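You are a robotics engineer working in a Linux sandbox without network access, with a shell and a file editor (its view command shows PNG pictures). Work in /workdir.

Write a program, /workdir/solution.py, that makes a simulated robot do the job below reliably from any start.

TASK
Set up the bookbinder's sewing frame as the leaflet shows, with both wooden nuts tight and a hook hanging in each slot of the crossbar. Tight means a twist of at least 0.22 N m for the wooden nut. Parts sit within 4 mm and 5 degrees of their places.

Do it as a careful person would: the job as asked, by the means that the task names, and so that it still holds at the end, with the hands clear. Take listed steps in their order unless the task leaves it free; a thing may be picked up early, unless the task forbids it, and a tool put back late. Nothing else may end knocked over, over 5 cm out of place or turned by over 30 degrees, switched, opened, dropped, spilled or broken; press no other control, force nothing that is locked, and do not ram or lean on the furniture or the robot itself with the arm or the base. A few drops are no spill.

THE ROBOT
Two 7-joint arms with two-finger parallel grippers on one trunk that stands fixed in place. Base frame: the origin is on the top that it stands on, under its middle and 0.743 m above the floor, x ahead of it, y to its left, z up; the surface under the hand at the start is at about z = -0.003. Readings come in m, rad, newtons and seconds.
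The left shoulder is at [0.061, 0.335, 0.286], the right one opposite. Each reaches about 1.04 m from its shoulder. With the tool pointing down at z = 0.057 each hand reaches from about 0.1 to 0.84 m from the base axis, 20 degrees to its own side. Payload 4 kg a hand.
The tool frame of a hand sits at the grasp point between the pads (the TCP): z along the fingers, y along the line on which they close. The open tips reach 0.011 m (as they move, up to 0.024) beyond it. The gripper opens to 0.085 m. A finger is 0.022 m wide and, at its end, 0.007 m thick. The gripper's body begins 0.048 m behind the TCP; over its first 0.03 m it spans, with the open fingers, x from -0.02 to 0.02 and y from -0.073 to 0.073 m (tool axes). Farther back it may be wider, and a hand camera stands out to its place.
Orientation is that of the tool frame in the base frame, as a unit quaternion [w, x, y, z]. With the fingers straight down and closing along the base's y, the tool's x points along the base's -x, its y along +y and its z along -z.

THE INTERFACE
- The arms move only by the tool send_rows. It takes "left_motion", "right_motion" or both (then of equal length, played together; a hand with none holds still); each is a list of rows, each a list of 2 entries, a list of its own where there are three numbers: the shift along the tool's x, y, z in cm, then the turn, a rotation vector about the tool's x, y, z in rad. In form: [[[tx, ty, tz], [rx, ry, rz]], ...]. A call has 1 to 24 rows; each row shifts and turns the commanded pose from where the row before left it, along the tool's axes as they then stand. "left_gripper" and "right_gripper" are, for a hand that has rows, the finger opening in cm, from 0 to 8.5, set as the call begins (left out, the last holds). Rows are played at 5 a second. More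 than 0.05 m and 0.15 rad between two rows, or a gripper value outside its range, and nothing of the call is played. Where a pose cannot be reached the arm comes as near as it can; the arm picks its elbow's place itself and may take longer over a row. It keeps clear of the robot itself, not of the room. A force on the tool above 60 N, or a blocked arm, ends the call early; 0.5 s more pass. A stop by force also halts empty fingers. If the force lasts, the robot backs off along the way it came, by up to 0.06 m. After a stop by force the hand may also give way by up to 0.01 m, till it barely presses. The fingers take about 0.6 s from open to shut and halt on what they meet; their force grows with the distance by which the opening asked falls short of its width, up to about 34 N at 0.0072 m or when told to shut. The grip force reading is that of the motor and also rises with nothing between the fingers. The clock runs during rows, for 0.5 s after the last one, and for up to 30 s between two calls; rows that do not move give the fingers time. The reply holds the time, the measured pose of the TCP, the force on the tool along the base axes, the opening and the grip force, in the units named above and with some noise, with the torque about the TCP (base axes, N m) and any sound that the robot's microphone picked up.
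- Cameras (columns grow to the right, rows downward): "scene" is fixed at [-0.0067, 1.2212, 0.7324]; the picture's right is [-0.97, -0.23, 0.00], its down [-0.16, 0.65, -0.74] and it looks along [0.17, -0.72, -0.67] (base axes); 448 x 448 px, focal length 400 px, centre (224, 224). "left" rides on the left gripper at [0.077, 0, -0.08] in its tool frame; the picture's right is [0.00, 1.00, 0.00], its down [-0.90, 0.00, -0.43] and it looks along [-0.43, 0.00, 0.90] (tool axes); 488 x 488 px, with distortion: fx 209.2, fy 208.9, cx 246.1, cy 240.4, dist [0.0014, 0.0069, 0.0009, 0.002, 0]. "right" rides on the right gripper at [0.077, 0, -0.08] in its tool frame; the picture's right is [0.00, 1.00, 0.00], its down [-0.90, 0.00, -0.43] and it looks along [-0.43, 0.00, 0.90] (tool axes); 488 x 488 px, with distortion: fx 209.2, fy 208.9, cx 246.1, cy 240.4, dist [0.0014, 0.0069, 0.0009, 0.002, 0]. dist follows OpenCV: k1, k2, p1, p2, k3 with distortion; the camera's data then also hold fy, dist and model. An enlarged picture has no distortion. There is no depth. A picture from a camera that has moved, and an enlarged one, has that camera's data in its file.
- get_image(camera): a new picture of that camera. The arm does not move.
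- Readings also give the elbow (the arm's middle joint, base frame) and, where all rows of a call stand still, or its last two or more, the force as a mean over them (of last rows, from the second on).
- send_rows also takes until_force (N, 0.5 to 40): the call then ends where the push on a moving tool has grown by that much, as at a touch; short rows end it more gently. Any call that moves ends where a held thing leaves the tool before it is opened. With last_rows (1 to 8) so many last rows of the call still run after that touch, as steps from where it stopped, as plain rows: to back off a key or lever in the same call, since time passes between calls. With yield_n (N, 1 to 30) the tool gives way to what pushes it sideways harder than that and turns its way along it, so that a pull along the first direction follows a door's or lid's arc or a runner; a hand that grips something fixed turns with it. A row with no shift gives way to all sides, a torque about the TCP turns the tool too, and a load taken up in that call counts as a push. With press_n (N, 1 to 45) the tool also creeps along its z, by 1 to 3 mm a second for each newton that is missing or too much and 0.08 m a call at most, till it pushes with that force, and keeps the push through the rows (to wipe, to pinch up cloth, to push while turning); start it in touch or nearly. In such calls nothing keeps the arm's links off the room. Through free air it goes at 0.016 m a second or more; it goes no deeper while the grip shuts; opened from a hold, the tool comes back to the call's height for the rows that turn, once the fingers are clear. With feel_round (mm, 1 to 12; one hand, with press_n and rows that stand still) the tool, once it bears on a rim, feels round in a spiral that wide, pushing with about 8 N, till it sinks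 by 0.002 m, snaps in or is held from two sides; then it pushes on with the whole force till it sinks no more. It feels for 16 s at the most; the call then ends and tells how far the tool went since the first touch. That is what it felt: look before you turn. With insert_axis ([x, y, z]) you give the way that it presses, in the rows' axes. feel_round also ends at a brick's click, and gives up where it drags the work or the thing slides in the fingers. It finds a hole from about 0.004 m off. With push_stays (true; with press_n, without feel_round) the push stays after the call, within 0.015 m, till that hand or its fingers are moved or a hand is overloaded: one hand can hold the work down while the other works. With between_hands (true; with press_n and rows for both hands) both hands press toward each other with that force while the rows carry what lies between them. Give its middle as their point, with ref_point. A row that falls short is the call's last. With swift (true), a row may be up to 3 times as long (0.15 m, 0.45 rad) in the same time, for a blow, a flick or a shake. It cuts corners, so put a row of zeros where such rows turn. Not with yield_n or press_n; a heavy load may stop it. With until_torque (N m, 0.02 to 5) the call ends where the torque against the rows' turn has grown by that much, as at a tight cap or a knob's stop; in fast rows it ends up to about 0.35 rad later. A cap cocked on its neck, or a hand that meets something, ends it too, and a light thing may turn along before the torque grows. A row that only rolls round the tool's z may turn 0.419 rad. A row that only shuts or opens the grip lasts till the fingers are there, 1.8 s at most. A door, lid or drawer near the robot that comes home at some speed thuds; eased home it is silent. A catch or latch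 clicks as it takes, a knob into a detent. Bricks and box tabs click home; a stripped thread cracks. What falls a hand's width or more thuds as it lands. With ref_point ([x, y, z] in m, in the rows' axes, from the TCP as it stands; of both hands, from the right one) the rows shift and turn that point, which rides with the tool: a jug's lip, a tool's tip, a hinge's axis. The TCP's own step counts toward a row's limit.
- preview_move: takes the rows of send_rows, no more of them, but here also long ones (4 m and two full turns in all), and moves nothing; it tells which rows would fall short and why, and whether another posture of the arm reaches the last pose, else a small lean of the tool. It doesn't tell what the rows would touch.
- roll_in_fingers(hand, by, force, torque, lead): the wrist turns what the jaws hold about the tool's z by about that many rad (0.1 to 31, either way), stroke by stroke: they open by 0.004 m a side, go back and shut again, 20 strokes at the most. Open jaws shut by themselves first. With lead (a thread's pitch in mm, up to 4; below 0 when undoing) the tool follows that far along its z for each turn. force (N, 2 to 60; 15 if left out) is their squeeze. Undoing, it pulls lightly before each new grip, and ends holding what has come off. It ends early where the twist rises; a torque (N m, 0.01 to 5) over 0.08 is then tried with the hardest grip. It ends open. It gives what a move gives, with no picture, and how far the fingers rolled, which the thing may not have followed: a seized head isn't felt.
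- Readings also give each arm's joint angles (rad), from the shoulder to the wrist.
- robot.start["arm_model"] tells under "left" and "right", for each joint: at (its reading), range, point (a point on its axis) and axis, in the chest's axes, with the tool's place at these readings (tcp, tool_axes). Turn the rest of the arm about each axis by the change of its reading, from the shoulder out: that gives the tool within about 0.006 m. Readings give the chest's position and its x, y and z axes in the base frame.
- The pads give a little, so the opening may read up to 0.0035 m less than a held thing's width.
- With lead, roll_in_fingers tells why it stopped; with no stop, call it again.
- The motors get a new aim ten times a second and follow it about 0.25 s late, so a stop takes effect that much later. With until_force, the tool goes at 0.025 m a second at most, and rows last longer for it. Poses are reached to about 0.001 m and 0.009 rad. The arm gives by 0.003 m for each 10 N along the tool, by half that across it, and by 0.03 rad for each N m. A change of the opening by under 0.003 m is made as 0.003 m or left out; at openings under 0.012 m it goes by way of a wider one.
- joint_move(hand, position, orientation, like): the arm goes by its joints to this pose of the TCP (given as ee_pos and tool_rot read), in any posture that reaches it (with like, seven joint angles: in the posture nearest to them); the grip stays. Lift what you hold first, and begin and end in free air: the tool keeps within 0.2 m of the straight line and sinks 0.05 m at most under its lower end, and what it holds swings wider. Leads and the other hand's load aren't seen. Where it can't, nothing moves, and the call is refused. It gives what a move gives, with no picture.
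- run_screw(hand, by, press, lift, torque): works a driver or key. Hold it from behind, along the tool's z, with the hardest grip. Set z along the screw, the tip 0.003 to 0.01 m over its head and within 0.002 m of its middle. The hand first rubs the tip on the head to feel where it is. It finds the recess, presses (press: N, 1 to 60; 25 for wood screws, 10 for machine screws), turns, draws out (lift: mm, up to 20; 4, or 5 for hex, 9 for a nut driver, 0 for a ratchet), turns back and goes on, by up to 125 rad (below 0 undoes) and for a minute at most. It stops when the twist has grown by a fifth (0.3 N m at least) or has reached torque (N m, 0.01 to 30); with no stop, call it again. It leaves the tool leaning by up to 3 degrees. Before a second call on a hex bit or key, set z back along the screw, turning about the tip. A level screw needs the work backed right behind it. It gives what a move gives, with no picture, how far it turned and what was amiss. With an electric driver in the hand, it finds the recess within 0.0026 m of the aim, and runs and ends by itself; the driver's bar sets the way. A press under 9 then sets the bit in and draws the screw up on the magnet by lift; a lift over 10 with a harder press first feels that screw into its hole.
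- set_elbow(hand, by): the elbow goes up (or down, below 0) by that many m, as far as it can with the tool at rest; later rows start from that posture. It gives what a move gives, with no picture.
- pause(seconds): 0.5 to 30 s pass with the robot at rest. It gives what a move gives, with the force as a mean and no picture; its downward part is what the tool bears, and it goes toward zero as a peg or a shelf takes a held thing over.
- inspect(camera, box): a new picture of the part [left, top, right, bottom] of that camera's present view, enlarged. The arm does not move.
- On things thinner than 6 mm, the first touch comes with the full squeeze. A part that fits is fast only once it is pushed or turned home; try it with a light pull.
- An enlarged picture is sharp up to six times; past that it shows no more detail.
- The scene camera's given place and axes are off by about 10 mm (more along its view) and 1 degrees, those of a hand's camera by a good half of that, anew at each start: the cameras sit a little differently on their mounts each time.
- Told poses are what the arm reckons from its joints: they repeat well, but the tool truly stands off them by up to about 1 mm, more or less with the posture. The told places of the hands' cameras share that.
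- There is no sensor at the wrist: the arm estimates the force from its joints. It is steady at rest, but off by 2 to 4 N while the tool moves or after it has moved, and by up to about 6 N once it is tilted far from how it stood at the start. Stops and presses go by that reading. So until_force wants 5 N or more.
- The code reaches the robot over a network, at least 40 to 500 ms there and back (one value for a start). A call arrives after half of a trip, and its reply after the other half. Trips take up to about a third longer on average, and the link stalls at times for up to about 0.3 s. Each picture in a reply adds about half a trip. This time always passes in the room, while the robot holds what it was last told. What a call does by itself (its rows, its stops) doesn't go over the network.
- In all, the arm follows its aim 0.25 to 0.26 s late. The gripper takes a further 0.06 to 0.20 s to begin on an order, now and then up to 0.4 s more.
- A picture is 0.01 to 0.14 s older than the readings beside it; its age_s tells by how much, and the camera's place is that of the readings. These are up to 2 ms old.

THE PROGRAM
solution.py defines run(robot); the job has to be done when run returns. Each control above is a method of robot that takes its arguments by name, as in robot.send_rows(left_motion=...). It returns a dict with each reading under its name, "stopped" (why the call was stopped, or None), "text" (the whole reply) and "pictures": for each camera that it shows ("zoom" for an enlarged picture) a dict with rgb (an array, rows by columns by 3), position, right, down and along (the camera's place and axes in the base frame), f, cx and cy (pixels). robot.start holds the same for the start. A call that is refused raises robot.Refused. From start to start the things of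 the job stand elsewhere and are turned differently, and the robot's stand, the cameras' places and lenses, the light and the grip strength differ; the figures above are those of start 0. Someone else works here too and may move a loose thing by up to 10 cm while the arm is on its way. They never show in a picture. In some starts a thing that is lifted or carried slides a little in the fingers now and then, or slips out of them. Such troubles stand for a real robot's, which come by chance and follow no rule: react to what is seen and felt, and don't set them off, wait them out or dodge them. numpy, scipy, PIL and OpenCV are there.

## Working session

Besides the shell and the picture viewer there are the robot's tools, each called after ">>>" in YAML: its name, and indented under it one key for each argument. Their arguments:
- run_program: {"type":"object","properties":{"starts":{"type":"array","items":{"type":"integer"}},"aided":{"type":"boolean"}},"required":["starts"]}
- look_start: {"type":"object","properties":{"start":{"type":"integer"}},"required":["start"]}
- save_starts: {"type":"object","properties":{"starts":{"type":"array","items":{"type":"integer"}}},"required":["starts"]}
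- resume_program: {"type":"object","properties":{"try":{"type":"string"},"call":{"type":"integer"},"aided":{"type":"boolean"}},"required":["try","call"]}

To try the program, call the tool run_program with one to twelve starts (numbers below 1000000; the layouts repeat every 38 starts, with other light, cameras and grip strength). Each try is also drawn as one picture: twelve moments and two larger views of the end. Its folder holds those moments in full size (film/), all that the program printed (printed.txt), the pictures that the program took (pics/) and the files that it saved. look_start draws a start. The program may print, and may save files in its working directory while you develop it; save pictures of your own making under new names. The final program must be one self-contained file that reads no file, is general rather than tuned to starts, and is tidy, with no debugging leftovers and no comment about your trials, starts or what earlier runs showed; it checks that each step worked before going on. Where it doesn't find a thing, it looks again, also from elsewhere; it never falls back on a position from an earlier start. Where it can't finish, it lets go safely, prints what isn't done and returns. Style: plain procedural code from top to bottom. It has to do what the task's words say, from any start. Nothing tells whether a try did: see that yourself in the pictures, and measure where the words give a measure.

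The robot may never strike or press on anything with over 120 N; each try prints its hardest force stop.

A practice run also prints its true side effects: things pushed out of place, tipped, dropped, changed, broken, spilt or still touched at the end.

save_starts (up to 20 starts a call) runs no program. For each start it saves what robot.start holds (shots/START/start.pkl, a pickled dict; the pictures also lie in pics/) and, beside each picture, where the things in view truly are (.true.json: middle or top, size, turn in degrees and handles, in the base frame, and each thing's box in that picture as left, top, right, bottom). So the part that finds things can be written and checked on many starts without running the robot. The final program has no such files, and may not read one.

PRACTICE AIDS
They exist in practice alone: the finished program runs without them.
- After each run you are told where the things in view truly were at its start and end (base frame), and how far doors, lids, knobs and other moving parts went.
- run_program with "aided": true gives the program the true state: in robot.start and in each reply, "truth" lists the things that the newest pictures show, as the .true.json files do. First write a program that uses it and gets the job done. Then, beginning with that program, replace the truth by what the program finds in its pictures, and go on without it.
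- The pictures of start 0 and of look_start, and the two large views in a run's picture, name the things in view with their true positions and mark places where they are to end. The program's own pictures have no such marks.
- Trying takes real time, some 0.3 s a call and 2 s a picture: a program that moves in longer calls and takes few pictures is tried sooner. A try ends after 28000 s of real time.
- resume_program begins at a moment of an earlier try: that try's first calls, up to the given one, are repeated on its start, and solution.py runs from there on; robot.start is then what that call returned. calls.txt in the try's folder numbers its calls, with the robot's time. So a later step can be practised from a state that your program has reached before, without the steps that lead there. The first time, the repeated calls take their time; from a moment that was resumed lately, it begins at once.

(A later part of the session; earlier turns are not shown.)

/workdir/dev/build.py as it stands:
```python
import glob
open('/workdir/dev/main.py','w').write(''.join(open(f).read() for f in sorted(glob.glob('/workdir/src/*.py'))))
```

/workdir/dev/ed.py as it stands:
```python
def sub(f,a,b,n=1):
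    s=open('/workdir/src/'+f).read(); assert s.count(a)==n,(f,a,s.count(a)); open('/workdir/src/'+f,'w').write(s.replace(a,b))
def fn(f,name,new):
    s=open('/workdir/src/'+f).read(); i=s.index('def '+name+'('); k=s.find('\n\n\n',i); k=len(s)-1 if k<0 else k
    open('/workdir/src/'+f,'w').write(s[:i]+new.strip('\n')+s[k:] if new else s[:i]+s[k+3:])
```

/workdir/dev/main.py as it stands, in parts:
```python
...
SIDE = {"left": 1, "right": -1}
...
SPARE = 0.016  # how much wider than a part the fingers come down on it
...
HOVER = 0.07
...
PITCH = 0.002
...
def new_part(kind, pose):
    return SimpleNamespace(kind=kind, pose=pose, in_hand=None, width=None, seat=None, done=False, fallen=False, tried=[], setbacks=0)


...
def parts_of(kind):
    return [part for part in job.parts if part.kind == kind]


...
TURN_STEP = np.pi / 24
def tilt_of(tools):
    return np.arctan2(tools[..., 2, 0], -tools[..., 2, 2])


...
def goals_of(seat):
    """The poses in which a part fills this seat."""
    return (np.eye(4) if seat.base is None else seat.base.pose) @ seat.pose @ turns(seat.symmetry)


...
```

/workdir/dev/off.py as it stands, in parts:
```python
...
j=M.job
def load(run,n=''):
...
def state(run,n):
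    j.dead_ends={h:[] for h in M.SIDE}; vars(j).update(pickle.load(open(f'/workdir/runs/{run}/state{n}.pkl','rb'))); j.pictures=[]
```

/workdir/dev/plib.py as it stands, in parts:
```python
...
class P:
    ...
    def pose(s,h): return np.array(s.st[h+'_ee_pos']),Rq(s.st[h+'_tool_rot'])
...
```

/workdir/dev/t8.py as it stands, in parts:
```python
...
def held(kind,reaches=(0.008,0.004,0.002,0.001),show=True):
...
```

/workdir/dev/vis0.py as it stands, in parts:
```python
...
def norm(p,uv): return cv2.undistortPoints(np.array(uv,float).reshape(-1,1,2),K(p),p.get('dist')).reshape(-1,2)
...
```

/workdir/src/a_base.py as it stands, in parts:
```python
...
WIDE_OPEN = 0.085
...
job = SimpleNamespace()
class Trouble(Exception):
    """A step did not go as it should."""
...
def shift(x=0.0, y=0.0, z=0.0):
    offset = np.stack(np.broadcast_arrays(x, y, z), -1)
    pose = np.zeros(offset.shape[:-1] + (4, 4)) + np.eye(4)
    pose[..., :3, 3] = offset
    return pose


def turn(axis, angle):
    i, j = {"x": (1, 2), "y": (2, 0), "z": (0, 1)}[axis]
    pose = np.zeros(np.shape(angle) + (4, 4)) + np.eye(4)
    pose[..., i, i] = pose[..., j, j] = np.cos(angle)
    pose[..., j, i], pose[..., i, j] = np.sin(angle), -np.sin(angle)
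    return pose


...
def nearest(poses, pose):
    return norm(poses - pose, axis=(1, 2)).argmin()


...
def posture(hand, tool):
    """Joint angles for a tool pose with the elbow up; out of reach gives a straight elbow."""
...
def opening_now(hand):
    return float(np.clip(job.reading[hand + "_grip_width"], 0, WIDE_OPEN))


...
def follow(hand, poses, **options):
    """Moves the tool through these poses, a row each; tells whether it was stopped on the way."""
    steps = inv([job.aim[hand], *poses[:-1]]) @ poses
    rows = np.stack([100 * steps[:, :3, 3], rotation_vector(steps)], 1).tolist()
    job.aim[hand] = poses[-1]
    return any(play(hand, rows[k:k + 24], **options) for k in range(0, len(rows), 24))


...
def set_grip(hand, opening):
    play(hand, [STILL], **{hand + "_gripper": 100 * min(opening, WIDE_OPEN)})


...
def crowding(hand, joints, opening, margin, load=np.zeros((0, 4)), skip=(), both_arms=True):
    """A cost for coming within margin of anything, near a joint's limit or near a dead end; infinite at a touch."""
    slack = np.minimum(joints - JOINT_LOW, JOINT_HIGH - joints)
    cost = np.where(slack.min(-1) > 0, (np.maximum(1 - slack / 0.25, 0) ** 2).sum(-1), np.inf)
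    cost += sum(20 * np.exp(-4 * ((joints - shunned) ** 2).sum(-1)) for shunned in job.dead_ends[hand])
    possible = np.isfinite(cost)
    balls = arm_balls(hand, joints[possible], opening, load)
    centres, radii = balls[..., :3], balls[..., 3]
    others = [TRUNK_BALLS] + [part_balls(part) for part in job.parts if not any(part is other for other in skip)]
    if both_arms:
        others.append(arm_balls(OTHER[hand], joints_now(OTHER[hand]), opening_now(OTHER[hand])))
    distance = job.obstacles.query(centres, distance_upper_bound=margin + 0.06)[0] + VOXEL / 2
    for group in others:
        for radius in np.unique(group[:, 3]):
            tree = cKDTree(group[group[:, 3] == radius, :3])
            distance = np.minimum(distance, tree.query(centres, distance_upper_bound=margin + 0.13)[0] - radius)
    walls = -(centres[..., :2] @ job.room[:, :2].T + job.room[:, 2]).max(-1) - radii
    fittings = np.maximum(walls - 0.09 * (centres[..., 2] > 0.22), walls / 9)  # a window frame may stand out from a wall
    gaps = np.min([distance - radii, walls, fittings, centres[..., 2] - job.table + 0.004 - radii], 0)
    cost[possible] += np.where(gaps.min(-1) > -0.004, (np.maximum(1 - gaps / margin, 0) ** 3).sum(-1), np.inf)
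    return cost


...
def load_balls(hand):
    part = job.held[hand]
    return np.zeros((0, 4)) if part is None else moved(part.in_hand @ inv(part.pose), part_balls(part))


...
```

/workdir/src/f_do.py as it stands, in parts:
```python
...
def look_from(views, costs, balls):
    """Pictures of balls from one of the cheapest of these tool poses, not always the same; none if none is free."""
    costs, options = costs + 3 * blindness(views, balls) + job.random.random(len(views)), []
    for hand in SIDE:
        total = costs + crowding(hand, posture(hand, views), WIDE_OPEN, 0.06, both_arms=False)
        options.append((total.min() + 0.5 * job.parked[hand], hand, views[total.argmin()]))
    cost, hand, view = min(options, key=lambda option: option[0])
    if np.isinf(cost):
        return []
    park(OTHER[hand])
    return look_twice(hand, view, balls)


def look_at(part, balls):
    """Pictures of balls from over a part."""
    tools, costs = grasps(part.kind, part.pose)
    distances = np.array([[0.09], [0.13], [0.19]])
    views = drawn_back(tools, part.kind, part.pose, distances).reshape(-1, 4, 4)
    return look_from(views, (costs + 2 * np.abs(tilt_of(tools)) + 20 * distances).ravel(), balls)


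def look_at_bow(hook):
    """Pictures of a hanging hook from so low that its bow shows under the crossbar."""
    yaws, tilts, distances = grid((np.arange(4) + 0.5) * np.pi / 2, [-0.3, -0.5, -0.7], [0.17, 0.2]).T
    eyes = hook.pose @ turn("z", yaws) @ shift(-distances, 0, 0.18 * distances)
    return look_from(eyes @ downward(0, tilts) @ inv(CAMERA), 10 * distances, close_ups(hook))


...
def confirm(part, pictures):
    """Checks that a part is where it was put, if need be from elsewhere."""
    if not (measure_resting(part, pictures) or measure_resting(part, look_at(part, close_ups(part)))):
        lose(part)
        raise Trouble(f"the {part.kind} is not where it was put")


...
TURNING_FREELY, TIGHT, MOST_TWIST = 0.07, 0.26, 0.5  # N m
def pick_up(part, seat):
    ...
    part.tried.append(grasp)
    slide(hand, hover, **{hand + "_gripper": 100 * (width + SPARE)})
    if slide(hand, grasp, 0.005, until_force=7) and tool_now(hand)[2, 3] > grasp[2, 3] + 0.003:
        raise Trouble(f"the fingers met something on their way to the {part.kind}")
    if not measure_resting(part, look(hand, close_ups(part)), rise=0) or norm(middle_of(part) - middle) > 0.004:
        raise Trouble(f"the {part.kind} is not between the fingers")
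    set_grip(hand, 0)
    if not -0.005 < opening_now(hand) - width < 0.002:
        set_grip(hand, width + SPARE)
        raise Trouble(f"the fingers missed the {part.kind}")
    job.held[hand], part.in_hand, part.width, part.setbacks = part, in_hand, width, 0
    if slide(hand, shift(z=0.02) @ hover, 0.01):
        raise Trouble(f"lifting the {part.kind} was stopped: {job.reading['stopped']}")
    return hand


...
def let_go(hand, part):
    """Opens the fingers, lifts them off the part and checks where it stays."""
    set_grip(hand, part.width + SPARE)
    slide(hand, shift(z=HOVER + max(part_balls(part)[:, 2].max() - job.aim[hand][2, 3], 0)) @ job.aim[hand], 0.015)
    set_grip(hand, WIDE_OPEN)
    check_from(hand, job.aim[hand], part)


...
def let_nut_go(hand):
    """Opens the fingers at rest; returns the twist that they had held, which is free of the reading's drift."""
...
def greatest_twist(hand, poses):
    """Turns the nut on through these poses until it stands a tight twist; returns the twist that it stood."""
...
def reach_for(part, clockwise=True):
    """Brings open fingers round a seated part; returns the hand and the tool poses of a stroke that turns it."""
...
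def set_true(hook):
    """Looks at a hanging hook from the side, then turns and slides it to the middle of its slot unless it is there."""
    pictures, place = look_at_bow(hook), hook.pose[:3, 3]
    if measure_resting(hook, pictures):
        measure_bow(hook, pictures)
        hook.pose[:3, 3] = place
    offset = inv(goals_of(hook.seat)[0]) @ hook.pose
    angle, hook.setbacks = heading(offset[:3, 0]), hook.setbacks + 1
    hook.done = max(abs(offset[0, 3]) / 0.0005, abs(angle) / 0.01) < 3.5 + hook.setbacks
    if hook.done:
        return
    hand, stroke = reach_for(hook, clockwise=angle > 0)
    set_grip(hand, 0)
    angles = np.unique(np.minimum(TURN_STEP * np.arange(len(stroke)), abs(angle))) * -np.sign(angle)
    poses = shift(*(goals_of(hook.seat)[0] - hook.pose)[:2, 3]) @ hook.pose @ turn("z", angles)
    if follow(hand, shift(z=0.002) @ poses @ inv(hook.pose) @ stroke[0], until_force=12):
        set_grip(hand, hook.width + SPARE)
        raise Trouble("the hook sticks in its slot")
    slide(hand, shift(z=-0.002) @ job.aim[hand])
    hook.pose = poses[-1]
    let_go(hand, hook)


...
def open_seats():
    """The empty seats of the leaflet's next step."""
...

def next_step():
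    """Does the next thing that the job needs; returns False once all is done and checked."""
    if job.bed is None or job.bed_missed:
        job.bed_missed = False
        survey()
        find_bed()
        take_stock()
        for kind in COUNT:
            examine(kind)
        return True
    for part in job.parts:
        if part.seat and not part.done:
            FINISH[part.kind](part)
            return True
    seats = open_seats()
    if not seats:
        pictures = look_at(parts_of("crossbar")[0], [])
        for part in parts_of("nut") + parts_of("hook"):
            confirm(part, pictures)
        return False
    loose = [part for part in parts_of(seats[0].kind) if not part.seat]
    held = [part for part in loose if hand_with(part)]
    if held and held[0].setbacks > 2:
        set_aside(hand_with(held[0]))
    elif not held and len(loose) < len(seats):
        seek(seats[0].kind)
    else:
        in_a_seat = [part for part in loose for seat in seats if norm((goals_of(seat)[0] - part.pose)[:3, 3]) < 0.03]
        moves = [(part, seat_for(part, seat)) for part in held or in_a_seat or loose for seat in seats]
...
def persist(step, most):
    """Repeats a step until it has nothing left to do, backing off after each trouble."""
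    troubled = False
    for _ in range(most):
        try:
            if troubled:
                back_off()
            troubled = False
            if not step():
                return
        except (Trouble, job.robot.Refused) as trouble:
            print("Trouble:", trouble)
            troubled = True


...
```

```bash
cd /workdir/dev; grep -n "crowding(" ../src/*.py | cut -c1-200; cat ../src/d_find.py
```

```text
../src/a_base.py:242:def crowding(hand, joints, opening, margin, load=np.zeros((0, 4)), skip=(), both_arms=True):
../src/a_base.py:278:        crowd = crowding(hand, path, opening_now(hand), 0.09, load_balls(hand), skip=[job.held[hand]]).mean(-1)
../src/a_base.py:307:    cost = crowding(hand, posture(hand, poses), opening_now(hand), 0.09) - options @ [1, 1]
../src/b_see.py:216:        wanted &= crowding(hand, posture(hand, poses), WIDE_OPEN, 0.09, both_arms=False) < 0.3
../src/e_plan.py:63:    cost = crowding(hand, joints, width + SPARE, 0.04, skip=[part], both_arms=False).sum(0)
../src/f_do.py:25:    cost = crowding(hand, posture(hand, sides), opening_now(hand), 0.06, load_balls(hand), [part]) + blindness(sides, balls)
../src/f_do.py:37:        total = costs + crowding(hand, posture(hand, views), WIDE_OPEN, 0.06, both_arms=False)
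../src/f_do.py:458:        cost = crowding(hand, posture(hand, poses), opening_now(hand), 0.04, load_balls(hand), [job.held[hand]])


# ---------------------------------------------------------------- finding a part

def overhead(points):
    """Log colours relative to the table at a level 2-D array of points, blended from the pictures above them."""
    ground = np.c_[job.ground.data, np.full(job.ground.n, job.table)]
    total, weights = np.zeros(points.shape), 1e-9
    for picture in job.pictures:
        pixels = project(picture, ground[norm(ground[:, :2] - picture.pose[:2, 3], axis=1) < 0.45])
        table = log_colours(picture, pixels)[sample(picture.free, pixels) > 0]
        if len(table):
            pixels = project(picture, points)
            weight = (sample(picture.free, pixels) * unit(picture.pose[:3, 3] - points)[..., 2] ** 12)[..., None]
            total, weights = total + (log_colours(picture, pixels) - np.median(table, 0)) * weight, weights + weight
    return (total / weights).astype(np.float32)


def new_chart(height):
    """The table from above: its colours at this height, how high things rise, and where it is bare."""
    corner = job.ground.mins
    points = plane(*(np.arange(low, high, CELL) for low, high in zip(corner, job.ground.maxes)), job.table + height)
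    colours, relief = overhead(points), np.full(points.shape[:2], -1, np.float32)
    cells = np.clip((job.cloud[:, :2] - corner) / CELL, 0, np.array(relief.shape) - 1).astype(int)
    np.maximum.at(relief, tuple(cells.T), job.cloud[:, 2] - job.table)
    bare = ((job.ground.query(points[..., :2], distance_upper_bound=0.012)[0] < 1)
            & (np.ptp(cv2.blur(colours, (5, 5)), axis=-1) < 0.2) & (np.abs(colours[..., 1]) < 0.5))
    return SimpleNamespace(corner=corner, colours=colours, relief=cv2.dilate(relief, np.ones((13, 13))), bare=np.float32(bare))


def look_up(chart, image, spots, places):
    """What an image of the chart shows at places that are given relative to level poses."""
    points = apply(spots, np.pad(places * job.scale, ((0, 0), (0, 1))))[..., :2]
    return sample(image, np.float32((points - chart.corner) / CELL)[..., ::-1])


def circle(radius, count):
    return radius * turn("z", np.arange(count) * 2 * np.pi / count)[:, :2, 0]


# Weights of red, green and blue; places seen from above that are dark in that mix; places that are light.
MARKS = {
    "bed": ([0.4, 0.4, 0.2], grid([-0.135, -0.085, -0.04, 0, 0.04, 0.085, 0.135], [0]),
            np.vstack([grid([-0.135, -0.08, 0, 0.08, 0.135], [-0.02, 0.02]), grid([-0.156, -0.115, 0.115, 0.156], [0])])),
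    "crossbar": ([0.4, 0.4, 0.2], grid(POST_X + SLOT_X, [0]),
                 np.vstack([grid(SLOT_X, [-0.01, 0.01]), grid([-0.1, -0.032, 0.032, 0.1], [0])])),
    "nut": ([-0.6, 1.4, 0], np.vstack([[0, 0], circle(0.013, 8)]), circle(0.031, 16)),
    "hook": ([-0.5, -0.5, 1], np.vstack([[0, 0], circle(0.005, 4)]), circle(0.018, 10)),
}
BESIDE = grid([-0.035, 0, 0.035], [-0.035, 0.035])


def marked_spots(chart, kind):
    """Level poses on the table, scored by how well the part's dark and light marks show there."""
    mix, dark, light = MARKS[kind]
    image = chart.colours @ np.float32(mix)
    smooth = cv2.GaussianBlur(image, (0, 0), 5 if kind == "nut" else 2.5)
    pits = np.argwhere((smooth == cv2.erode(smooth, np.ones((5, 5)))) & (smooth < cv2.blur(image, (31, 31)) - 0.06))
    seeds = shift(*(chart.corner + CELL * (pits[:, None] + grid([-1, 0, 1], [-1, 0, 1])).reshape(-1, 2)).T, job.table)
    variants = turns(1 if kind in ("nut", "hook") else 520) @ shift(-dark[0, 0] * job.scale)
    scores = [np.sort(look_up(chart, image, seeds @ variant, light), 1)[:, 1:len(light) // 2].mean(1)
              - look_up(chart, image, seeds @ variant, dark).max(1) for variant in variants]
    return seeds @ variants[np.argmax(scores, 0)], np.max(scores, 0)


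def places_as_high(chart, low, high):
    cells = 2 * np.argwhere((chart.relief[::2, ::2] > low) & (chart.relief[::2, ::2] < high))
    return shift(*(chart.corner + CELL * cells).T, job.table)


def standing_spots(chart, kind):
    """Level poses on the table, scored for a standing upright: clear edges on both flanks of a plain body."""
    spots = places_as_high(chart, 0.03, 0.4)
    edges = np.array([[0, 0, z, 0, 0, 1, 0] for z in np.linspace(0.05, 0.155, 6)])
    total, count = np.zeros(len(spots)), np.zeros(len(spots))
    for picture in job.pictures:
        seen = (sample(picture.free, project(picture, apply(spots, edges[[0, -1], :3]))) > 0).all(1)
        centres, _, across, pixel = outline(picture, spots[seen], edges)
        offsets = 0.012 * job.scale * np.array([-1, -1, -0.3, 0.3, 1, 1]) + pixel * [-1.3, 1.3, 0, 0, -1.3, 1.3]
        colours = log_colours(picture, project(picture, centres[:, :, None] + across[:, :, None] * offsets[..., None]))
        left, right = (np.sort(norm(colours[:, :, k] - colours[:, :, k + 1], axis=-1), 1)[:, 1:4].mean(1) for k in (0, 4))
        mottle = norm(np.diff(colours[:, :, 2:4].mean(2), 2, axis=1), axis=-1).mean(1)
        total[seen] += np.sqrt(np.minimum(left, 0.3) * np.minimum(right, 0.3)) - 0.5 * mottle
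        count += seen
    return spots, 3 * total / (count + 2)


def lying_spots(chart, kind):
    """Level poses on the table, scored for a lying upright: one hue along its body, and others all round it."""
    spots, variants, scores = places_as_high(chart, 0.018, 0.075), turns(72), []
    hues = cv2.GaussianBlur(chart.colours - 0.85 * chart.colours.mean(-1, keepdims=True), (0, 0), 1)
    body = grid([-0.055, -0.03, 0, 0.03, 0.055, 0.092], [0])
    around = np.vstack([grid([-0.045, 0, 0.045], [-0.019, 0.019]), grid([0.1], [-0.014, 0.014]), grid([-0.115, 0.128], [0])])
    for variant in variants:
        own, others = (look_up(chart, hues, spots @ variant, places) for places in (body, around))
        hue = own.mean(1, keepdims=True)
        scores.append(np.sort(norm(others - hue, axis=-1), 1)[:, :3].mean(1) - 1.5 * norm(own - hue, axis=-1).mean(1))
    return spots @ variants[np.argmax(scores, 0)], 3 * np.max(scores, 0)


def turns(count, span=2 * np.pi):
    return turn("z", np.arange(count) * span / count)


def new_rest(search, pose, top, tries=turns(1), edges=()):
    """A way to rest: how to search, the pose over a spot, the height, what the spot leaves open, more edges."""
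    return SimpleNamespace(search=search, pose=pose, top=top, tries=tries, edges=edges)


LYING = turn("y", np.pi / 2)
RESTS = {
    "bed": [new_rest(marked_spots, shift(z=BED_HEIGHT), BED_HEIGHT, turns(2))],
    "crossbar": [new_rest(marked_spots, shift(), BAR_HEIGHT)],
    "upright": [new_rest(standing_spots, shift(), UPRIGHT_HEIGHT),
                new_rest(lying_spots, shift(-0.1, 0, RADIUS["upright"]) @ LYING, 0.02,
                         np.vstack([turns(2) @ shift(x) for x in (-0.016, -0.004, 0.008)]))],
    "nut": [new_rest(marked_spots, shift(), 0.022)],
    "hook": [new_rest(marked_spots, shift(z=STAND_HEIGHT), STAND_HEIGHT + 0.013, turns(8, np.pi), ["rail"]),
             new_rest(marked_spots, shift(-MIDDLE["hook"], 0, RADIUS["hook"]) @ LYING, 0.012, turns(16), ["shank"])],
}
COUNT = {"crossbar": 1, "upright": 2, "nut": 2, "hook": 3}
SPINE = {"crossbar": grid(np.linspace(-0.145, 0.145, 15), [0], [0]), "upright": grid([0], [0], np.linspace(-0.09, 0.094, 10))}


def peaks(poses, scores, count):
    chosen = []
    while len(chosen) < count and scores.max(initial=0) > 0:
        chosen.append((poses[scores.argmax()], scores.max()))
        scores = np.where(norm(poses[:, :2, 3] - chosen[-1][0][:2, 3], axis=1) < 0.025, 0, scores)
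    return chosen


def best_fit(part, poses, *how):
    """Fits a part from each of these poses, keeps the best fit and returns its support."""
    results = []
    for part.pose in poses:
        results.append((fit(part, *how), part.pose))
    support, part.pose = max(results, key=lambda result: result[0])
    return support


def views_of(pose):
    """The map's nearest pictures that show this place."""
    pictures = [p for p in job.pictures if sample(p.free, project(p, pose[None, :3, 3]))[0]]
    return sorted(pictures, key=lambda picture: norm(picture.pose[:2, 3] - pose[:2, 3]))[:8]


def candidates(kind, count, rests):
    """What may be parts of this kind in the map's pictures, with a merit for each; best first."""
    found = []
    for rest in rests:
        chart = new_chart(rest.top * job.scale if rest.top < 0.1 else 0)
        spots, scores = rest.search(chart, kind)
        rise = look_up(chart, chart.relief, spots, np.zeros((1, 2)))[:, 0]
        likely = 1 + (np.abs(rise - rest.top * job.scale) < 0.025 + 0.12 * rest.top)
        if job.bed:
            likely = likely * np.interp(norm((spots - job.bed.pose)[:, :2, 3], axis=1), [0.7, 1.1], [1, 0.2])
        if kind in ("nut", "upright"):
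            likely = likely * (0.25 + 0.75 * look_up(chart, chart.bare, spots, BESIDE).mean(1))
        for spot, score in peaks(spots, scores * likely / 2, count):
            part = new_part(kind, spot @ sized(rest.pose))
            support = best_fit(part, spot @ sized(rest.tries @ rest.pose), views_of(part.pose),
                               [0.005, 0.005, 0.002, 0, 0, 0.1, 0, 0], (0.01, 0.006, 0.003), (kind, *rest.edges))
            found.append((support + min(score, 0.4), part))
    return sorted(found, key=lambda entry: -entry[0])


def change_in(picture, old):
    """How much each pixel differs from an old picture taken at the same place, from 0 to 1; known parts don't count."""
    bare = np.float32(np.dstack([clear_of(old, job.first_places, 0.012)] * 3))
    around = cv2.GaussianBlur(log_colours(old) * bare, (0, 0), 8) / (cv2.GaussianBlur(bare, (0, 0), 8) + 1e-9)
    background = np.where(bare, log_colours(old), around)
    points = apply(picture.pose, 0.5 * sight_lines(picture))
    pixels = np.float32(np.indices(picture.free.shape).T) + project(old, points) - project(picture, points)
    difference = cv2.GaussianBlur(log_colours(picture) - sample(background, pixels), (0, 0), 1)
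    change = norm(difference - 0.7 * difference.mean(-1, keepdims=True) - 0.3 * np.median(difference), axis=-1)
    known = np.vstack([TRUNK_BALLS, *map(part_balls, job.parts)])
    weight = (0.6 + 0.4 * bare[..., 0]) * picture.free * sample(old.free, pixels) * clear_of(picture, known, 0.008)
    return weight * change / (change + 0.3)


def floor_under(points):
    """The height of the bed or else the table under each point."""
    on_bed = np.abs(apply(inv(job.bed.pose), points)[..., :2] / job.scale + [0, 0.049]) < [0.17, 0.095]
    return np.where(on_bed.all(-1), job.bed.pose[2, 3], job.table)


def changed_places(kind, count):
    """The poses of a part that best account for what has changed since the first map, each with a score."""
    centres, radius = SPINE.get(kind, np.zeros((1, 3))) * job.scale, BALLS[kind][0, 3] * job.scale
    random, changes = np.random.default_rng(0), []
    for picture in job.pictures:
        for old in job.first_pictures:
            if old is not picture and norm(old.pose - picture.pose) < 0.04:
                near, far = (cv2.GaussianBlur(change_in(picture, old), (0, 0), gain * radius) for gain in (200, 600))
                changes.append((picture, np.sqrt(np.maximum(near - 0.7 * far, 0)) * picture.free))

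    def change_at(points):
        pixels = [project(picture, points) for picture, _ in changes]
        return (sum(sample(change, at) for (_, change), at in zip(changes, pixels))
                / sum((sample(picture.free, at) for (picture, _), at in zip(changes, pixels)), 1.0))

    def poses_at(states):
        x, y, z, yaw, tilt = states.T
        poses = shift(x, y) @ turn("z", yaw) @ turn("y", tilt * (kind in SPINE))
        places = apply(poses, centres)
        return shift(z=(floor_under(places) - places[..., 2]).max(1) + 0.8 * radius + np.abs(z)) @ poses

    if len(changes) < 2:
        return []
    seeds = grid(*(np.arange(low, high, 0.008) for low, high in zip(job.ground.mins, job.ground.maxes)), [0, 0.03, 0.06])
    scores = change_at(seeds + np.outer(floor_under(seeds) + 0.01, [0, 0, 1]))
    states = np.c_[seeds[np.argsort(-scores)[:2000]], random.uniform(0, 2 * np.pi, 2000), random.choice([0, np.pi / 2], 2000)]
    scores = np.full(len(states), -1.0)
    for spread in np.geomspace(1, 0.1, 60):
        trials = states + spread * random.normal(size=states.shape) * (random.random(states.shape) < 0.4) * [0.02, 0.02, 0.02, 0.5, 0.2]
        tried = change_at(apply(poses_at(trials), centres)).mean(1) - np.abs(trials[:, 2])
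        states, scores = np.where((tried > scores)[:, None], trials, states), np.maximum(tried, scores)
    return [(pose @ shift(z=-MIDDLE[kind] * job.scale), score) for pose, score in peaks(poses_at(states), scores, count)]


def relocate(base, pose):
    """Gives a part a new pose; what is built on it goes along."""
    for part in job.parts:
        if part.seat and part.seat.base is base:
            relocate(part, pose @ inv(base.pose) @ part.pose)
    base.pose = pose


def find_bed():
    """Finds the bed, and with it the size of the kit and the height of the table."""
    found = []
    for size in (0.93, 0.975, 1.025, 1.07):
        job.scale = size
        for _, bed in candidates("bed", 2, RESTS["bed"]):
            job.scale = size
            support = fit(bed, views_of(bed.pose), [0.005, 0.005, 0.005, 0, 0, 0.03, 0, 0.03], (0.008, 0.004, 0.003), ["bed"])
            found.append((support, job.scale, bed))
    support, job.scale, bed = max(found, key=lambda entry: entry[0], default=(0, 1.0, None))
    if support < 0.8:
        raise Trouble("the bed is not to be seen")
    job.bed, job.table = job.bed or bed, bed.pose[2, 3] - BED_HEIGHT * job.scale
    relocate(job.bed, bed.pose)
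    rebuild_map()


def parts_of(kind):
    return [part for part in job.parts if part.kind == kind]


def is_wanted(part):
    """Tells whether a part of this kind is missing and nothing known is in this one's place."""
    known = cKDTree(np.vstack([TRUNK_BALLS, *map(part_balls, job.parts)])[:, :3])
    return len(parts_of(part.kind)) < COUNT[part.kind] and np.quantile(known.query(part_balls(part)[:, :3])[0], 0.15) > 0.018


def add_part(part):
    """From now on the part is an obstacle by its own shape, no longer by the map."""
    part.fallen = not stands(part.pose)
    job.parts.append(part)
    job.erased.append(part_balls(part)[:, :3])
    if job.pictures is job.first_pictures:
        job.first_places = np.vstack([job.first_places, part_balls(part)])
    rebuild_map()


def take_stock():
    """Notes the parts that plainly show in the first map."""
    for kind, count in COUNT.items():
        for merit, part in candidates(kind, count + 5, RESTS[kind][:1]):
            if merit > 0.75 and is_wanted(part):
                add_part(part)


def tumbles(kind, pose):
    """The poses in which a part may have come to rest about here."""
    middle = shift(z=MIDDLE[kind] * job.scale)
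    if kind == "crossbar":
        x, y, yaw = grid(np.linspace(-0.03, 0.03, 5), [-0.012, 0, 0.012], [-0.06, 0.06]).T
        return pose @ shift(x, y) @ turn("z", yaw)
    if kind == "upright":
        ends, slides = grid([0] if stands(pose) else [0, np.pi], np.linspace(-0.024, 0.024, 5)).T
        return pose @ middle @ turn("y", ends) @ shift(z=slides) @ inv(middle)
    attitudes = [turns(count) @ turn("y", tilt) for tilt, count in ((0, 1), (0.8, 12), (1.5, 20), (2.3, 8), (np.pi, 1))]
    return shift(*(pose @ middle)[:3, 3]) @ np.vstack(attitudes) @ inv(middle)


def unlikeliness(part):
    """Counts against a suspect that its place was looked at before, or is far from where a part was lost."""
    away = 0 if job.lost_at is None else max(norm(middle_of(part)[:2] - job.lost_at) - 0.2, 0)
    return 0.5 * away + 0.3 * sum(norm(part.pose[:3, 3] - spot) < 0.02 for spot in job.doubts)


def suspects(kind):
    """What may be a missing part, each with the poses that it may have; likeliest first."""
    changes = changed_places(kind, 4)
    found = [(0.4 + 2 * score, new_part(kind, pose), tumbles(kind, pose)) for pose, score in changes]
    for merit, part in candidates(kind, 12, RESTS[kind]):
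        merit += max([score for pose, score in changes if norm((pose - part.pose)[:3, 3]) < 0.03], default=0)
        found.append((merit, part, part.pose[None] if stands(part.pose) and kind != "nut" else tumbles(kind, part.pose)))
    return [entry[1:] for entry in sorted(found, key=lambda entry: unlikeliness(entry[1]) - entry[0])]
```

```bash
cd /workdir/dev; cat > t2.py <<'E'
from ed import *
sub('a_base.py','''def crowding(hand, joints, opening, margin, load=np.zeros((0, 4)), skip=(), both_arms=True):
    """A cost for coming within margin of anything, near a joint's limit or near a dead end; infinite at a touch."""''',
'''def crowding(hand, joints, opening, margin, load=np.zeros((0, 4)), skip=(), both_arms=True, near_miss=0):
    """A cost for coming within margin of anything, near a joint's limit or near a dead end; infinite at a touch."""''')
sub('a_base.py','''    cost[possible] += np.where(gaps.min(-1) > -0.004, (np.maximum(1 - gaps / margin, 0) ** 3).sum(-1), np.inf)
    return cost
''','''    closeness = np.maximum(1 - gaps / margin, 0) ** 3 + near_miss * np.maximum(1 - gaps / 0.03, 0) ** 3
    cost[possible] += np.where(gaps.min(-1) > -0.004, closeness.sum(-1), np.inf)
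    return cost


def crowding_aloft(hand, joints, margin, both_arms=True):
    """The crowding of the hand as it is now, with its load, where it has no business near anything."""
    return crowding(hand, joints, opening_now(hand), margin, load_balls(hand), [job.held[hand]], both_arms, near_miss=30)
''')
sub('a_base.py','crowding(hand, path, opening_now(hand), 0.09, load_balls(hand), skip=[job.held[hand]]).mean(-1)','crowding_aloft(hand, path, 0.09).mean(-1)')
sub('a_base.py','crowding(hand, posture(hand, poses), opening_now(hand), 0.09) - options','crowding_aloft(hand, posture(hand, poses), 0.09) - options')
sub('f_do.py','crowding(hand, posture(hand, sides), opening_now(hand), 0.06, load_balls(hand), [part]) + blindness','crowding_aloft(hand, posture(hand, sides), 0.06) + blindness')
sub('f_do.py','crowding(hand, posture(hand, views), WIDE_OPEN, 0.06, both_arms=False)','crowding_aloft(hand, posture(hand, views), 0.06, both_arms=False)')
sub('f_do.py','[-0.3, -0.5, -0.7], [0.17, 0.2]).T','[-0.5, -0.7, -0.9, -1.05], [0.17, 0.2]).T')
fn('f_do.py','tighten','''
def turn_back(hand, stroke):
    follow(hand, stroke[:nearest(stroke, job.aim[hand]) + 1:2][::-1], swift=True)


def tighten(nut):
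    """Turns a nut down stroke by stroke; once it no longer turns freely, its twist is tried."""
    hand, stroke = reach_for(nut)
    sinking = shift(z=-np.arange(len(stroke)) * TURN_STEP * PITCH / (2 * np.pi)) @ stroke
    nudges = nut.pose @ turn("z", -0.07 * np.arange(1, 12)) @ inv(nut.pose) @ stroke[0]
    stops, tight = 0, False
    for _ in range(int(50 / TURN_STEP / (len(stroke) - 1)) + 3):
        set_grip(hand, 0)
        stops = stops + 1 if follow(hand, sinking[1:], until_torque=MOST_TWIST) else 0
        if let_nut_go(hand) > TURNING_FREELY or stops:
            turn_back(hand, stroke)
            tight = greatest_twist(hand, nudges) > TIGHT or stops > 2
            if tight:
                break
        turn_back(hand, stroke)
    nut.pose = goals_of(nut.seat)[0]
    let_go(hand, nut)
    nut.done = tight and nut.pose[2, 3] < goals_of(nut.seat)[0, 2, 3] + 0.004
    if not nut.done:
        raise Trouble("the nut does not come tight")
''')
sub('f_do.py','''        pictures = look_at(parts_of("crossbar")[0], [])
        for part in parts_of("nut") + parts_of("hook"):
            confirm(part, pictures)
        return False
''','''        return not all_in_place()
''')
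sub('f_do.py','''def next_step():''','''def all_in_place():
    """Looks over the finished frame; a nut or hook that has shifted since it was fitted is no longer done."""
    pictures = look_at(parts_of("crossbar")[0], [])
    for part in parts_of("nut") + parts_of("hook"):
        place = part.pose[:2, 3]
        confirm(part, pictures)
        part.done = norm(part.pose[:2, 3] - place) < 0.0025
    return all(part.done for part in job.parts)


def next_step():''')
sub('f_do.py','''        except (Trouble, job.robot.Refused) as trouble:''','''        except Exception as trouble:  # a refused call or a fit that breaks down is met like any other trouble''')
E
python t2.py; python build.py; sed -n '/^def begin/,/^$/p' ../src/b_see.py; grep -n "job.parts" ../src/b_see.py; cat fin.py; cat stats.py
```

```text
def begin(robot):
    job.robot, job.reading = robot, robot.start
    job.aim = {hand: tool_now(hand) for hand in SIDE}
    job.mount = {hand: np.eye(4) for hand in SIDE}
    job.held = {hand: None for hand in SIDE}
    job.parts, job.pictures, job.votes, job.erased = [], [], [], [np.zeros((0, 3))]
    job.table, job.scale, job.in_vain, job.random = 0.0, 1.0, 0, np.random.default_rng(0)
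    job.bed, job.bed_missed, job.doubts, job.lost_at = None, False, [], None
    job.parked = {hand: False for hand in SIDE}
    job.dead_ends = {hand: [] for hand in SIDE}
    job.first_pictures, job.first_places = [], np.zeros((0, 4))
    around = turn("z", np.arange(8) * np.pi / 4)[:, :2, 0]
    job.known_free = np.vstack([job.aim[hand][:2, 3] + 0.15 * around for hand in SIDE]
                               + [SHOULDER[hand][:2] + [-0.15, 0] + 0.3 * around for hand in SIDE])
232:        job.erased = [np.zeros((0, 3))] + [part_balls(part)[:, :3] for part in job.parts]
248:    job.parts, job.pictures, job.votes, job.erased = [], [], [], [np.zeros((0, 3))]
"""fin.py pattern: where the parts truly are at the end of aided runs, in the bed's frame"""
import sys,glob,pickle,numpy as np
np.set_printoptions(precision=1,suppress=True,linewidth=200,legacy='1.25')
def report(T):
    U=[]
    for t in T:
        if not any(t['name']==u['name'] and np.allclose(t['centre'],u['centre'],atol=.004) for u in U): U.append(t)
    b=[t for t in U if t['name']=='sewing frame bed']
    if not b: return 'no bed'
    b=b[0]; s=b['size'][0]/.34; a=np.radians(b['yaw']); R=np.array([[np.cos(a),np.sin(a),0],[-np.sin(a),np.cos(a),0],[0,0,1]]); out=[]
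    for n,xs,z,sym in(('frame upright',(-.135,.135),.0968,90),('crossbar',(0,),.177,180),('wooden nut',(-.135,.135),.1995,1e-9),('tape hook',(-.063,0,.063),.1672,360)):
        for t in U:
            if t['name']==n:
                c=R@(np.array(t['centre'])-b['centre']); e=min((c-np.array([x,-.05,z])*s*[1,-1,1] for x in xs),key=np.linalg.norm)
                out.append('%s%s y%.1f t%s'%(n.split()[-1][0],e*1000,(t['yaw']-b['yaw']+sym/2)%sym-sym/2,t['tilt']))
    return ' '.join(' '.join(out).split())
if __name__=='__main__':
    for d in sorted(glob.glob('/workdir/runs/'+sys.argv[1])):
        f=sorted(glob.glob(d+'/fits*.pkl'))
        if f: T=pickle.load(open(f[-1],'rb'))[-1]['truth']; print(d.split('/')[-1],report(T))
    print(T[0])
"""stats.py pattern : fit errors by tag and kind, from the logs"""
import sys,glob,re,numpy as np
np.set_printoptions(precision=2,suppress=True,linewidth=200,legacy='1.25')
D={}
for f in sorted(glob.glob('/workdir/runs/'+sys.argv[1]+'/log.txt')):
    kind=None
    for l in open(f):
        m=re.search(r'(rest|held|base) (\w+) sup ([\d.]+).* at \[([^]]*)\] err \[([^]]*)\] yaw (\S+) tilt ([\d.]+)/(\d+)',l)
        if m:
            e=np.array(m[5].split(),float); z=float(m[4].split()[2]); kind=m[2] if m[1]!='base' else kind
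            if np.abs(e).max()<9: D.setdefault((m[2],m[1]+('*' if m[1]=='rest' and z>150 else '')),[]).append((float(m[3]),np.hypot(*e[:2]),e[2],abs(float(m[6])),abs(float(m[7])-float(m[8]))))
        m=re.search(r'short (\S+)',l)
        if m: D.setdefault((kind,'short'),[]).append(float(m[1]))
for k,v in sorted(D.items()):
    v=np.array(v)
    if k[1]=='short': print(k,np.sort(v).round(1).tolist() if len(v)<16 else np.percentile(v,[0,5,25,50,75,90,95,100]).round(1)); continue
    print('%-9s%-6s n%3d sup %.2f min %.2f | xy %.1f max %.1f | z %.1f [%.1f %.1f] | yaw %.1f max %.1f | tilt %.1f max %.1f'%(*k,len(v),v[:,0].mean(),v[:,0].min(),v[:,1].mean(),v[:,1].max(),v[:,2].mean(),v[:,2].min(),v[:,2].max(),np.median(v[:,3]),v[:,3].max(),np.median(v[:,4]),v[:,4].max()))
```

```bash
cd /workdir/dev; cat > t2.py <<'E'
from ed import *
sub('f_do.py','''        set_grip(hand, width + SPARE)
        raise Trouble(f"the fingers missed''','''        raise Trouble(f"the fingers missed''')
sub('f_do.py','''        set_grip(hand, hook.width + SPARE)
        raise Trouble("the hook sticks''','''        raise Trouble("the hook sticks''')
sub('f_do.py','''    for hand in SIDE:
        steps = np.linspace(0, HOVER, 8)
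''','''    for hand in SIDE:
        if job.held[hand] is None and job.reading[hand + "_finger_force"] > 5:
            set_grip(hand, opening_now(hand) + SPARE)
        steps = np.linspace(0, HOVER, 8)
''')
E
python t2.py; cat > t3.py <<'E'
from off import *
import collections
S={}
for d in sorted(glob.glob('/workdir/runs/0[23]*_start*')):
    n=len(glob.glob(d+'/state*.pkl'))
    if n:
        try: s=pickle.load(open(d+'/state%d.pkl'%(n-1),'rb'))
        except Exception: continue
        if sum(bool(p.seat) for p in s['parts'])>=3 and s.get('bed'): S[int(d.split('start')[1])%38]=(d.split('/')[-1],n-1)
print(sorted(S)); pickle.dump(S,open('finals.pkl','wb'))
def mingap(h,T):
    q=M.posture(h,T[None]); c=lambda m:M.crowding(h,q,.085,m,both_arms=False)[0]
    return next((m-2 for m in range(2,50,2) if c(m/1000)>c(1e-5)+1e-12),50)
def finish():
    j.parts=[]; j.held={h:None for h in M.SIDE}
    for h in M.SIDE: j.reading[h+'_grip_width']=.085
    while (seats:=M.open_seats()):
        p=M.new_part(seats[0].kind,M.goals_of(seats[0])[0]); p.seat=seats[0]; j.parts.append(p)
if __name__=='__main__':
  M.park=lambda h:None; out=[]
  M.travel=M.slide=lambda h,T:out.append('%s%d:%d'%(h[0],np.degrees(M.tilt_of(T)),mingap(h,T))); M.look=lambda *a:[]
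  for k,(run,n) in sorted(S.items()):
    state(run,n); finish(); out.clear()
    for p in M.parts_of('hook'): M.look_at_bow(p); out.append('|')
    print(k,' '.join(out))
E
python t3.py
```

```text
[0, 1, 2, 3, 4, 5, 6, 7, 8, 9, 10, 11, 12, 13, 14, 15, 16, 17, 18, 19, 21, 29, 31, 32, 33, 34, 35, 37]
0 l-60:50 l-60:30 | l-60:50 l-60:30 | r-51:50 r-51:34 |
1 r-60:50 r-60:28 | r-60:50 r-60:28 | l-60:36 l-60:50 |
2 l-51:50 l-51:34 | l-60:50 l-60:28 | l-60:42 l-60:50 |
3 l-60:50 l-60:34 | l-51:50 l-51:28 | l-60:34 l-60:26 |
4 r-60:50 r-60:30 | r-60:50 r-60:42 | r-60:50 r-60:26 |
5 r-60:50 r-60:32 | l-60:50 l-60:28 | l-60:50 l-60:50 |
6 l-60:50 l-60:28 | r-60:50 r-60:40 | l-60:50 l-60:28 |
7 l-51:50 l-51:30 | l-51:50 l-51:30 | l-51:50 l-51:30 |
8 r-60:50 r-60:32 | r-60:50 r-60:28 | r-60:50 r-60:46 |
9 l-60:46 l-60:28 | l-60:28 l-60:28 | l-60:50 l-60:28 |
10 l-60:50 l-60:28 | l-60:50 l-60:28 | l-60:50 l-60:28 |
11 l-60:50 l-60:28 | l-60:50 l-60:40 | r-60:50 r-60:32 |
12 l-60:50 l-60:28 | l-60:50 l-60:28 | l-60:50 l-60:50 |
13 l-60:50 l-60:36 | l-51:50 l-51:28 | l-60:50 l-60:46 |
14 r-60:34 r-60:28 | l-51:50 l-51:30 | l-60:50 l-60:46 |
15 l-60:50 l-60:26 | l-60:50 l-60:26 | l-60:50 l-60:30 |
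16 r-60:34 r-60:32 | r-60:50 r-60:32 | l-60:50 l-60:32 |
17 r-51:50 r-51:32 | l-60:50 l-60:28 | l-60:50 l-60:30 |
18 l-60:34 l-60:32 | l-60:32 l-60:32 | l-60:50 l-60:38 |
19 r-60:42 r-60:36 | l-60:28 l-60:36 | l-60:50 l-60:32 |
21 l-60:50 l-60:30 | l-60:50 l-60:38 | r-51:50 r-51:20 |
29 l-60:50 l-60:28 | l-60:34 l-60:28 | l-60:50 l-60:28 |
31 l-60:50 l-60:32 | l-60:50 l-60:36 | r-60:50 r-60:32 |
32 l-60:50 l-60:30 | l-60:50 l-60:38 | l-51:50 l-51:32 |
33 l-51:50 l-51:32 | l-60:50 l-60:30 | l-60:50 l-60:30 |
34 l-60:34 l-60:30 | l-60:30 l-60:30 | l-51:50 l-51:32 |
35 l-60:32 l-60:44 | l-60:50 l-60:32 | l-60:50 l-60:38 |
37 l-60:50 l-60:28 | l-60:50 l-60:42 | r-51:50 r-51:32 |
```

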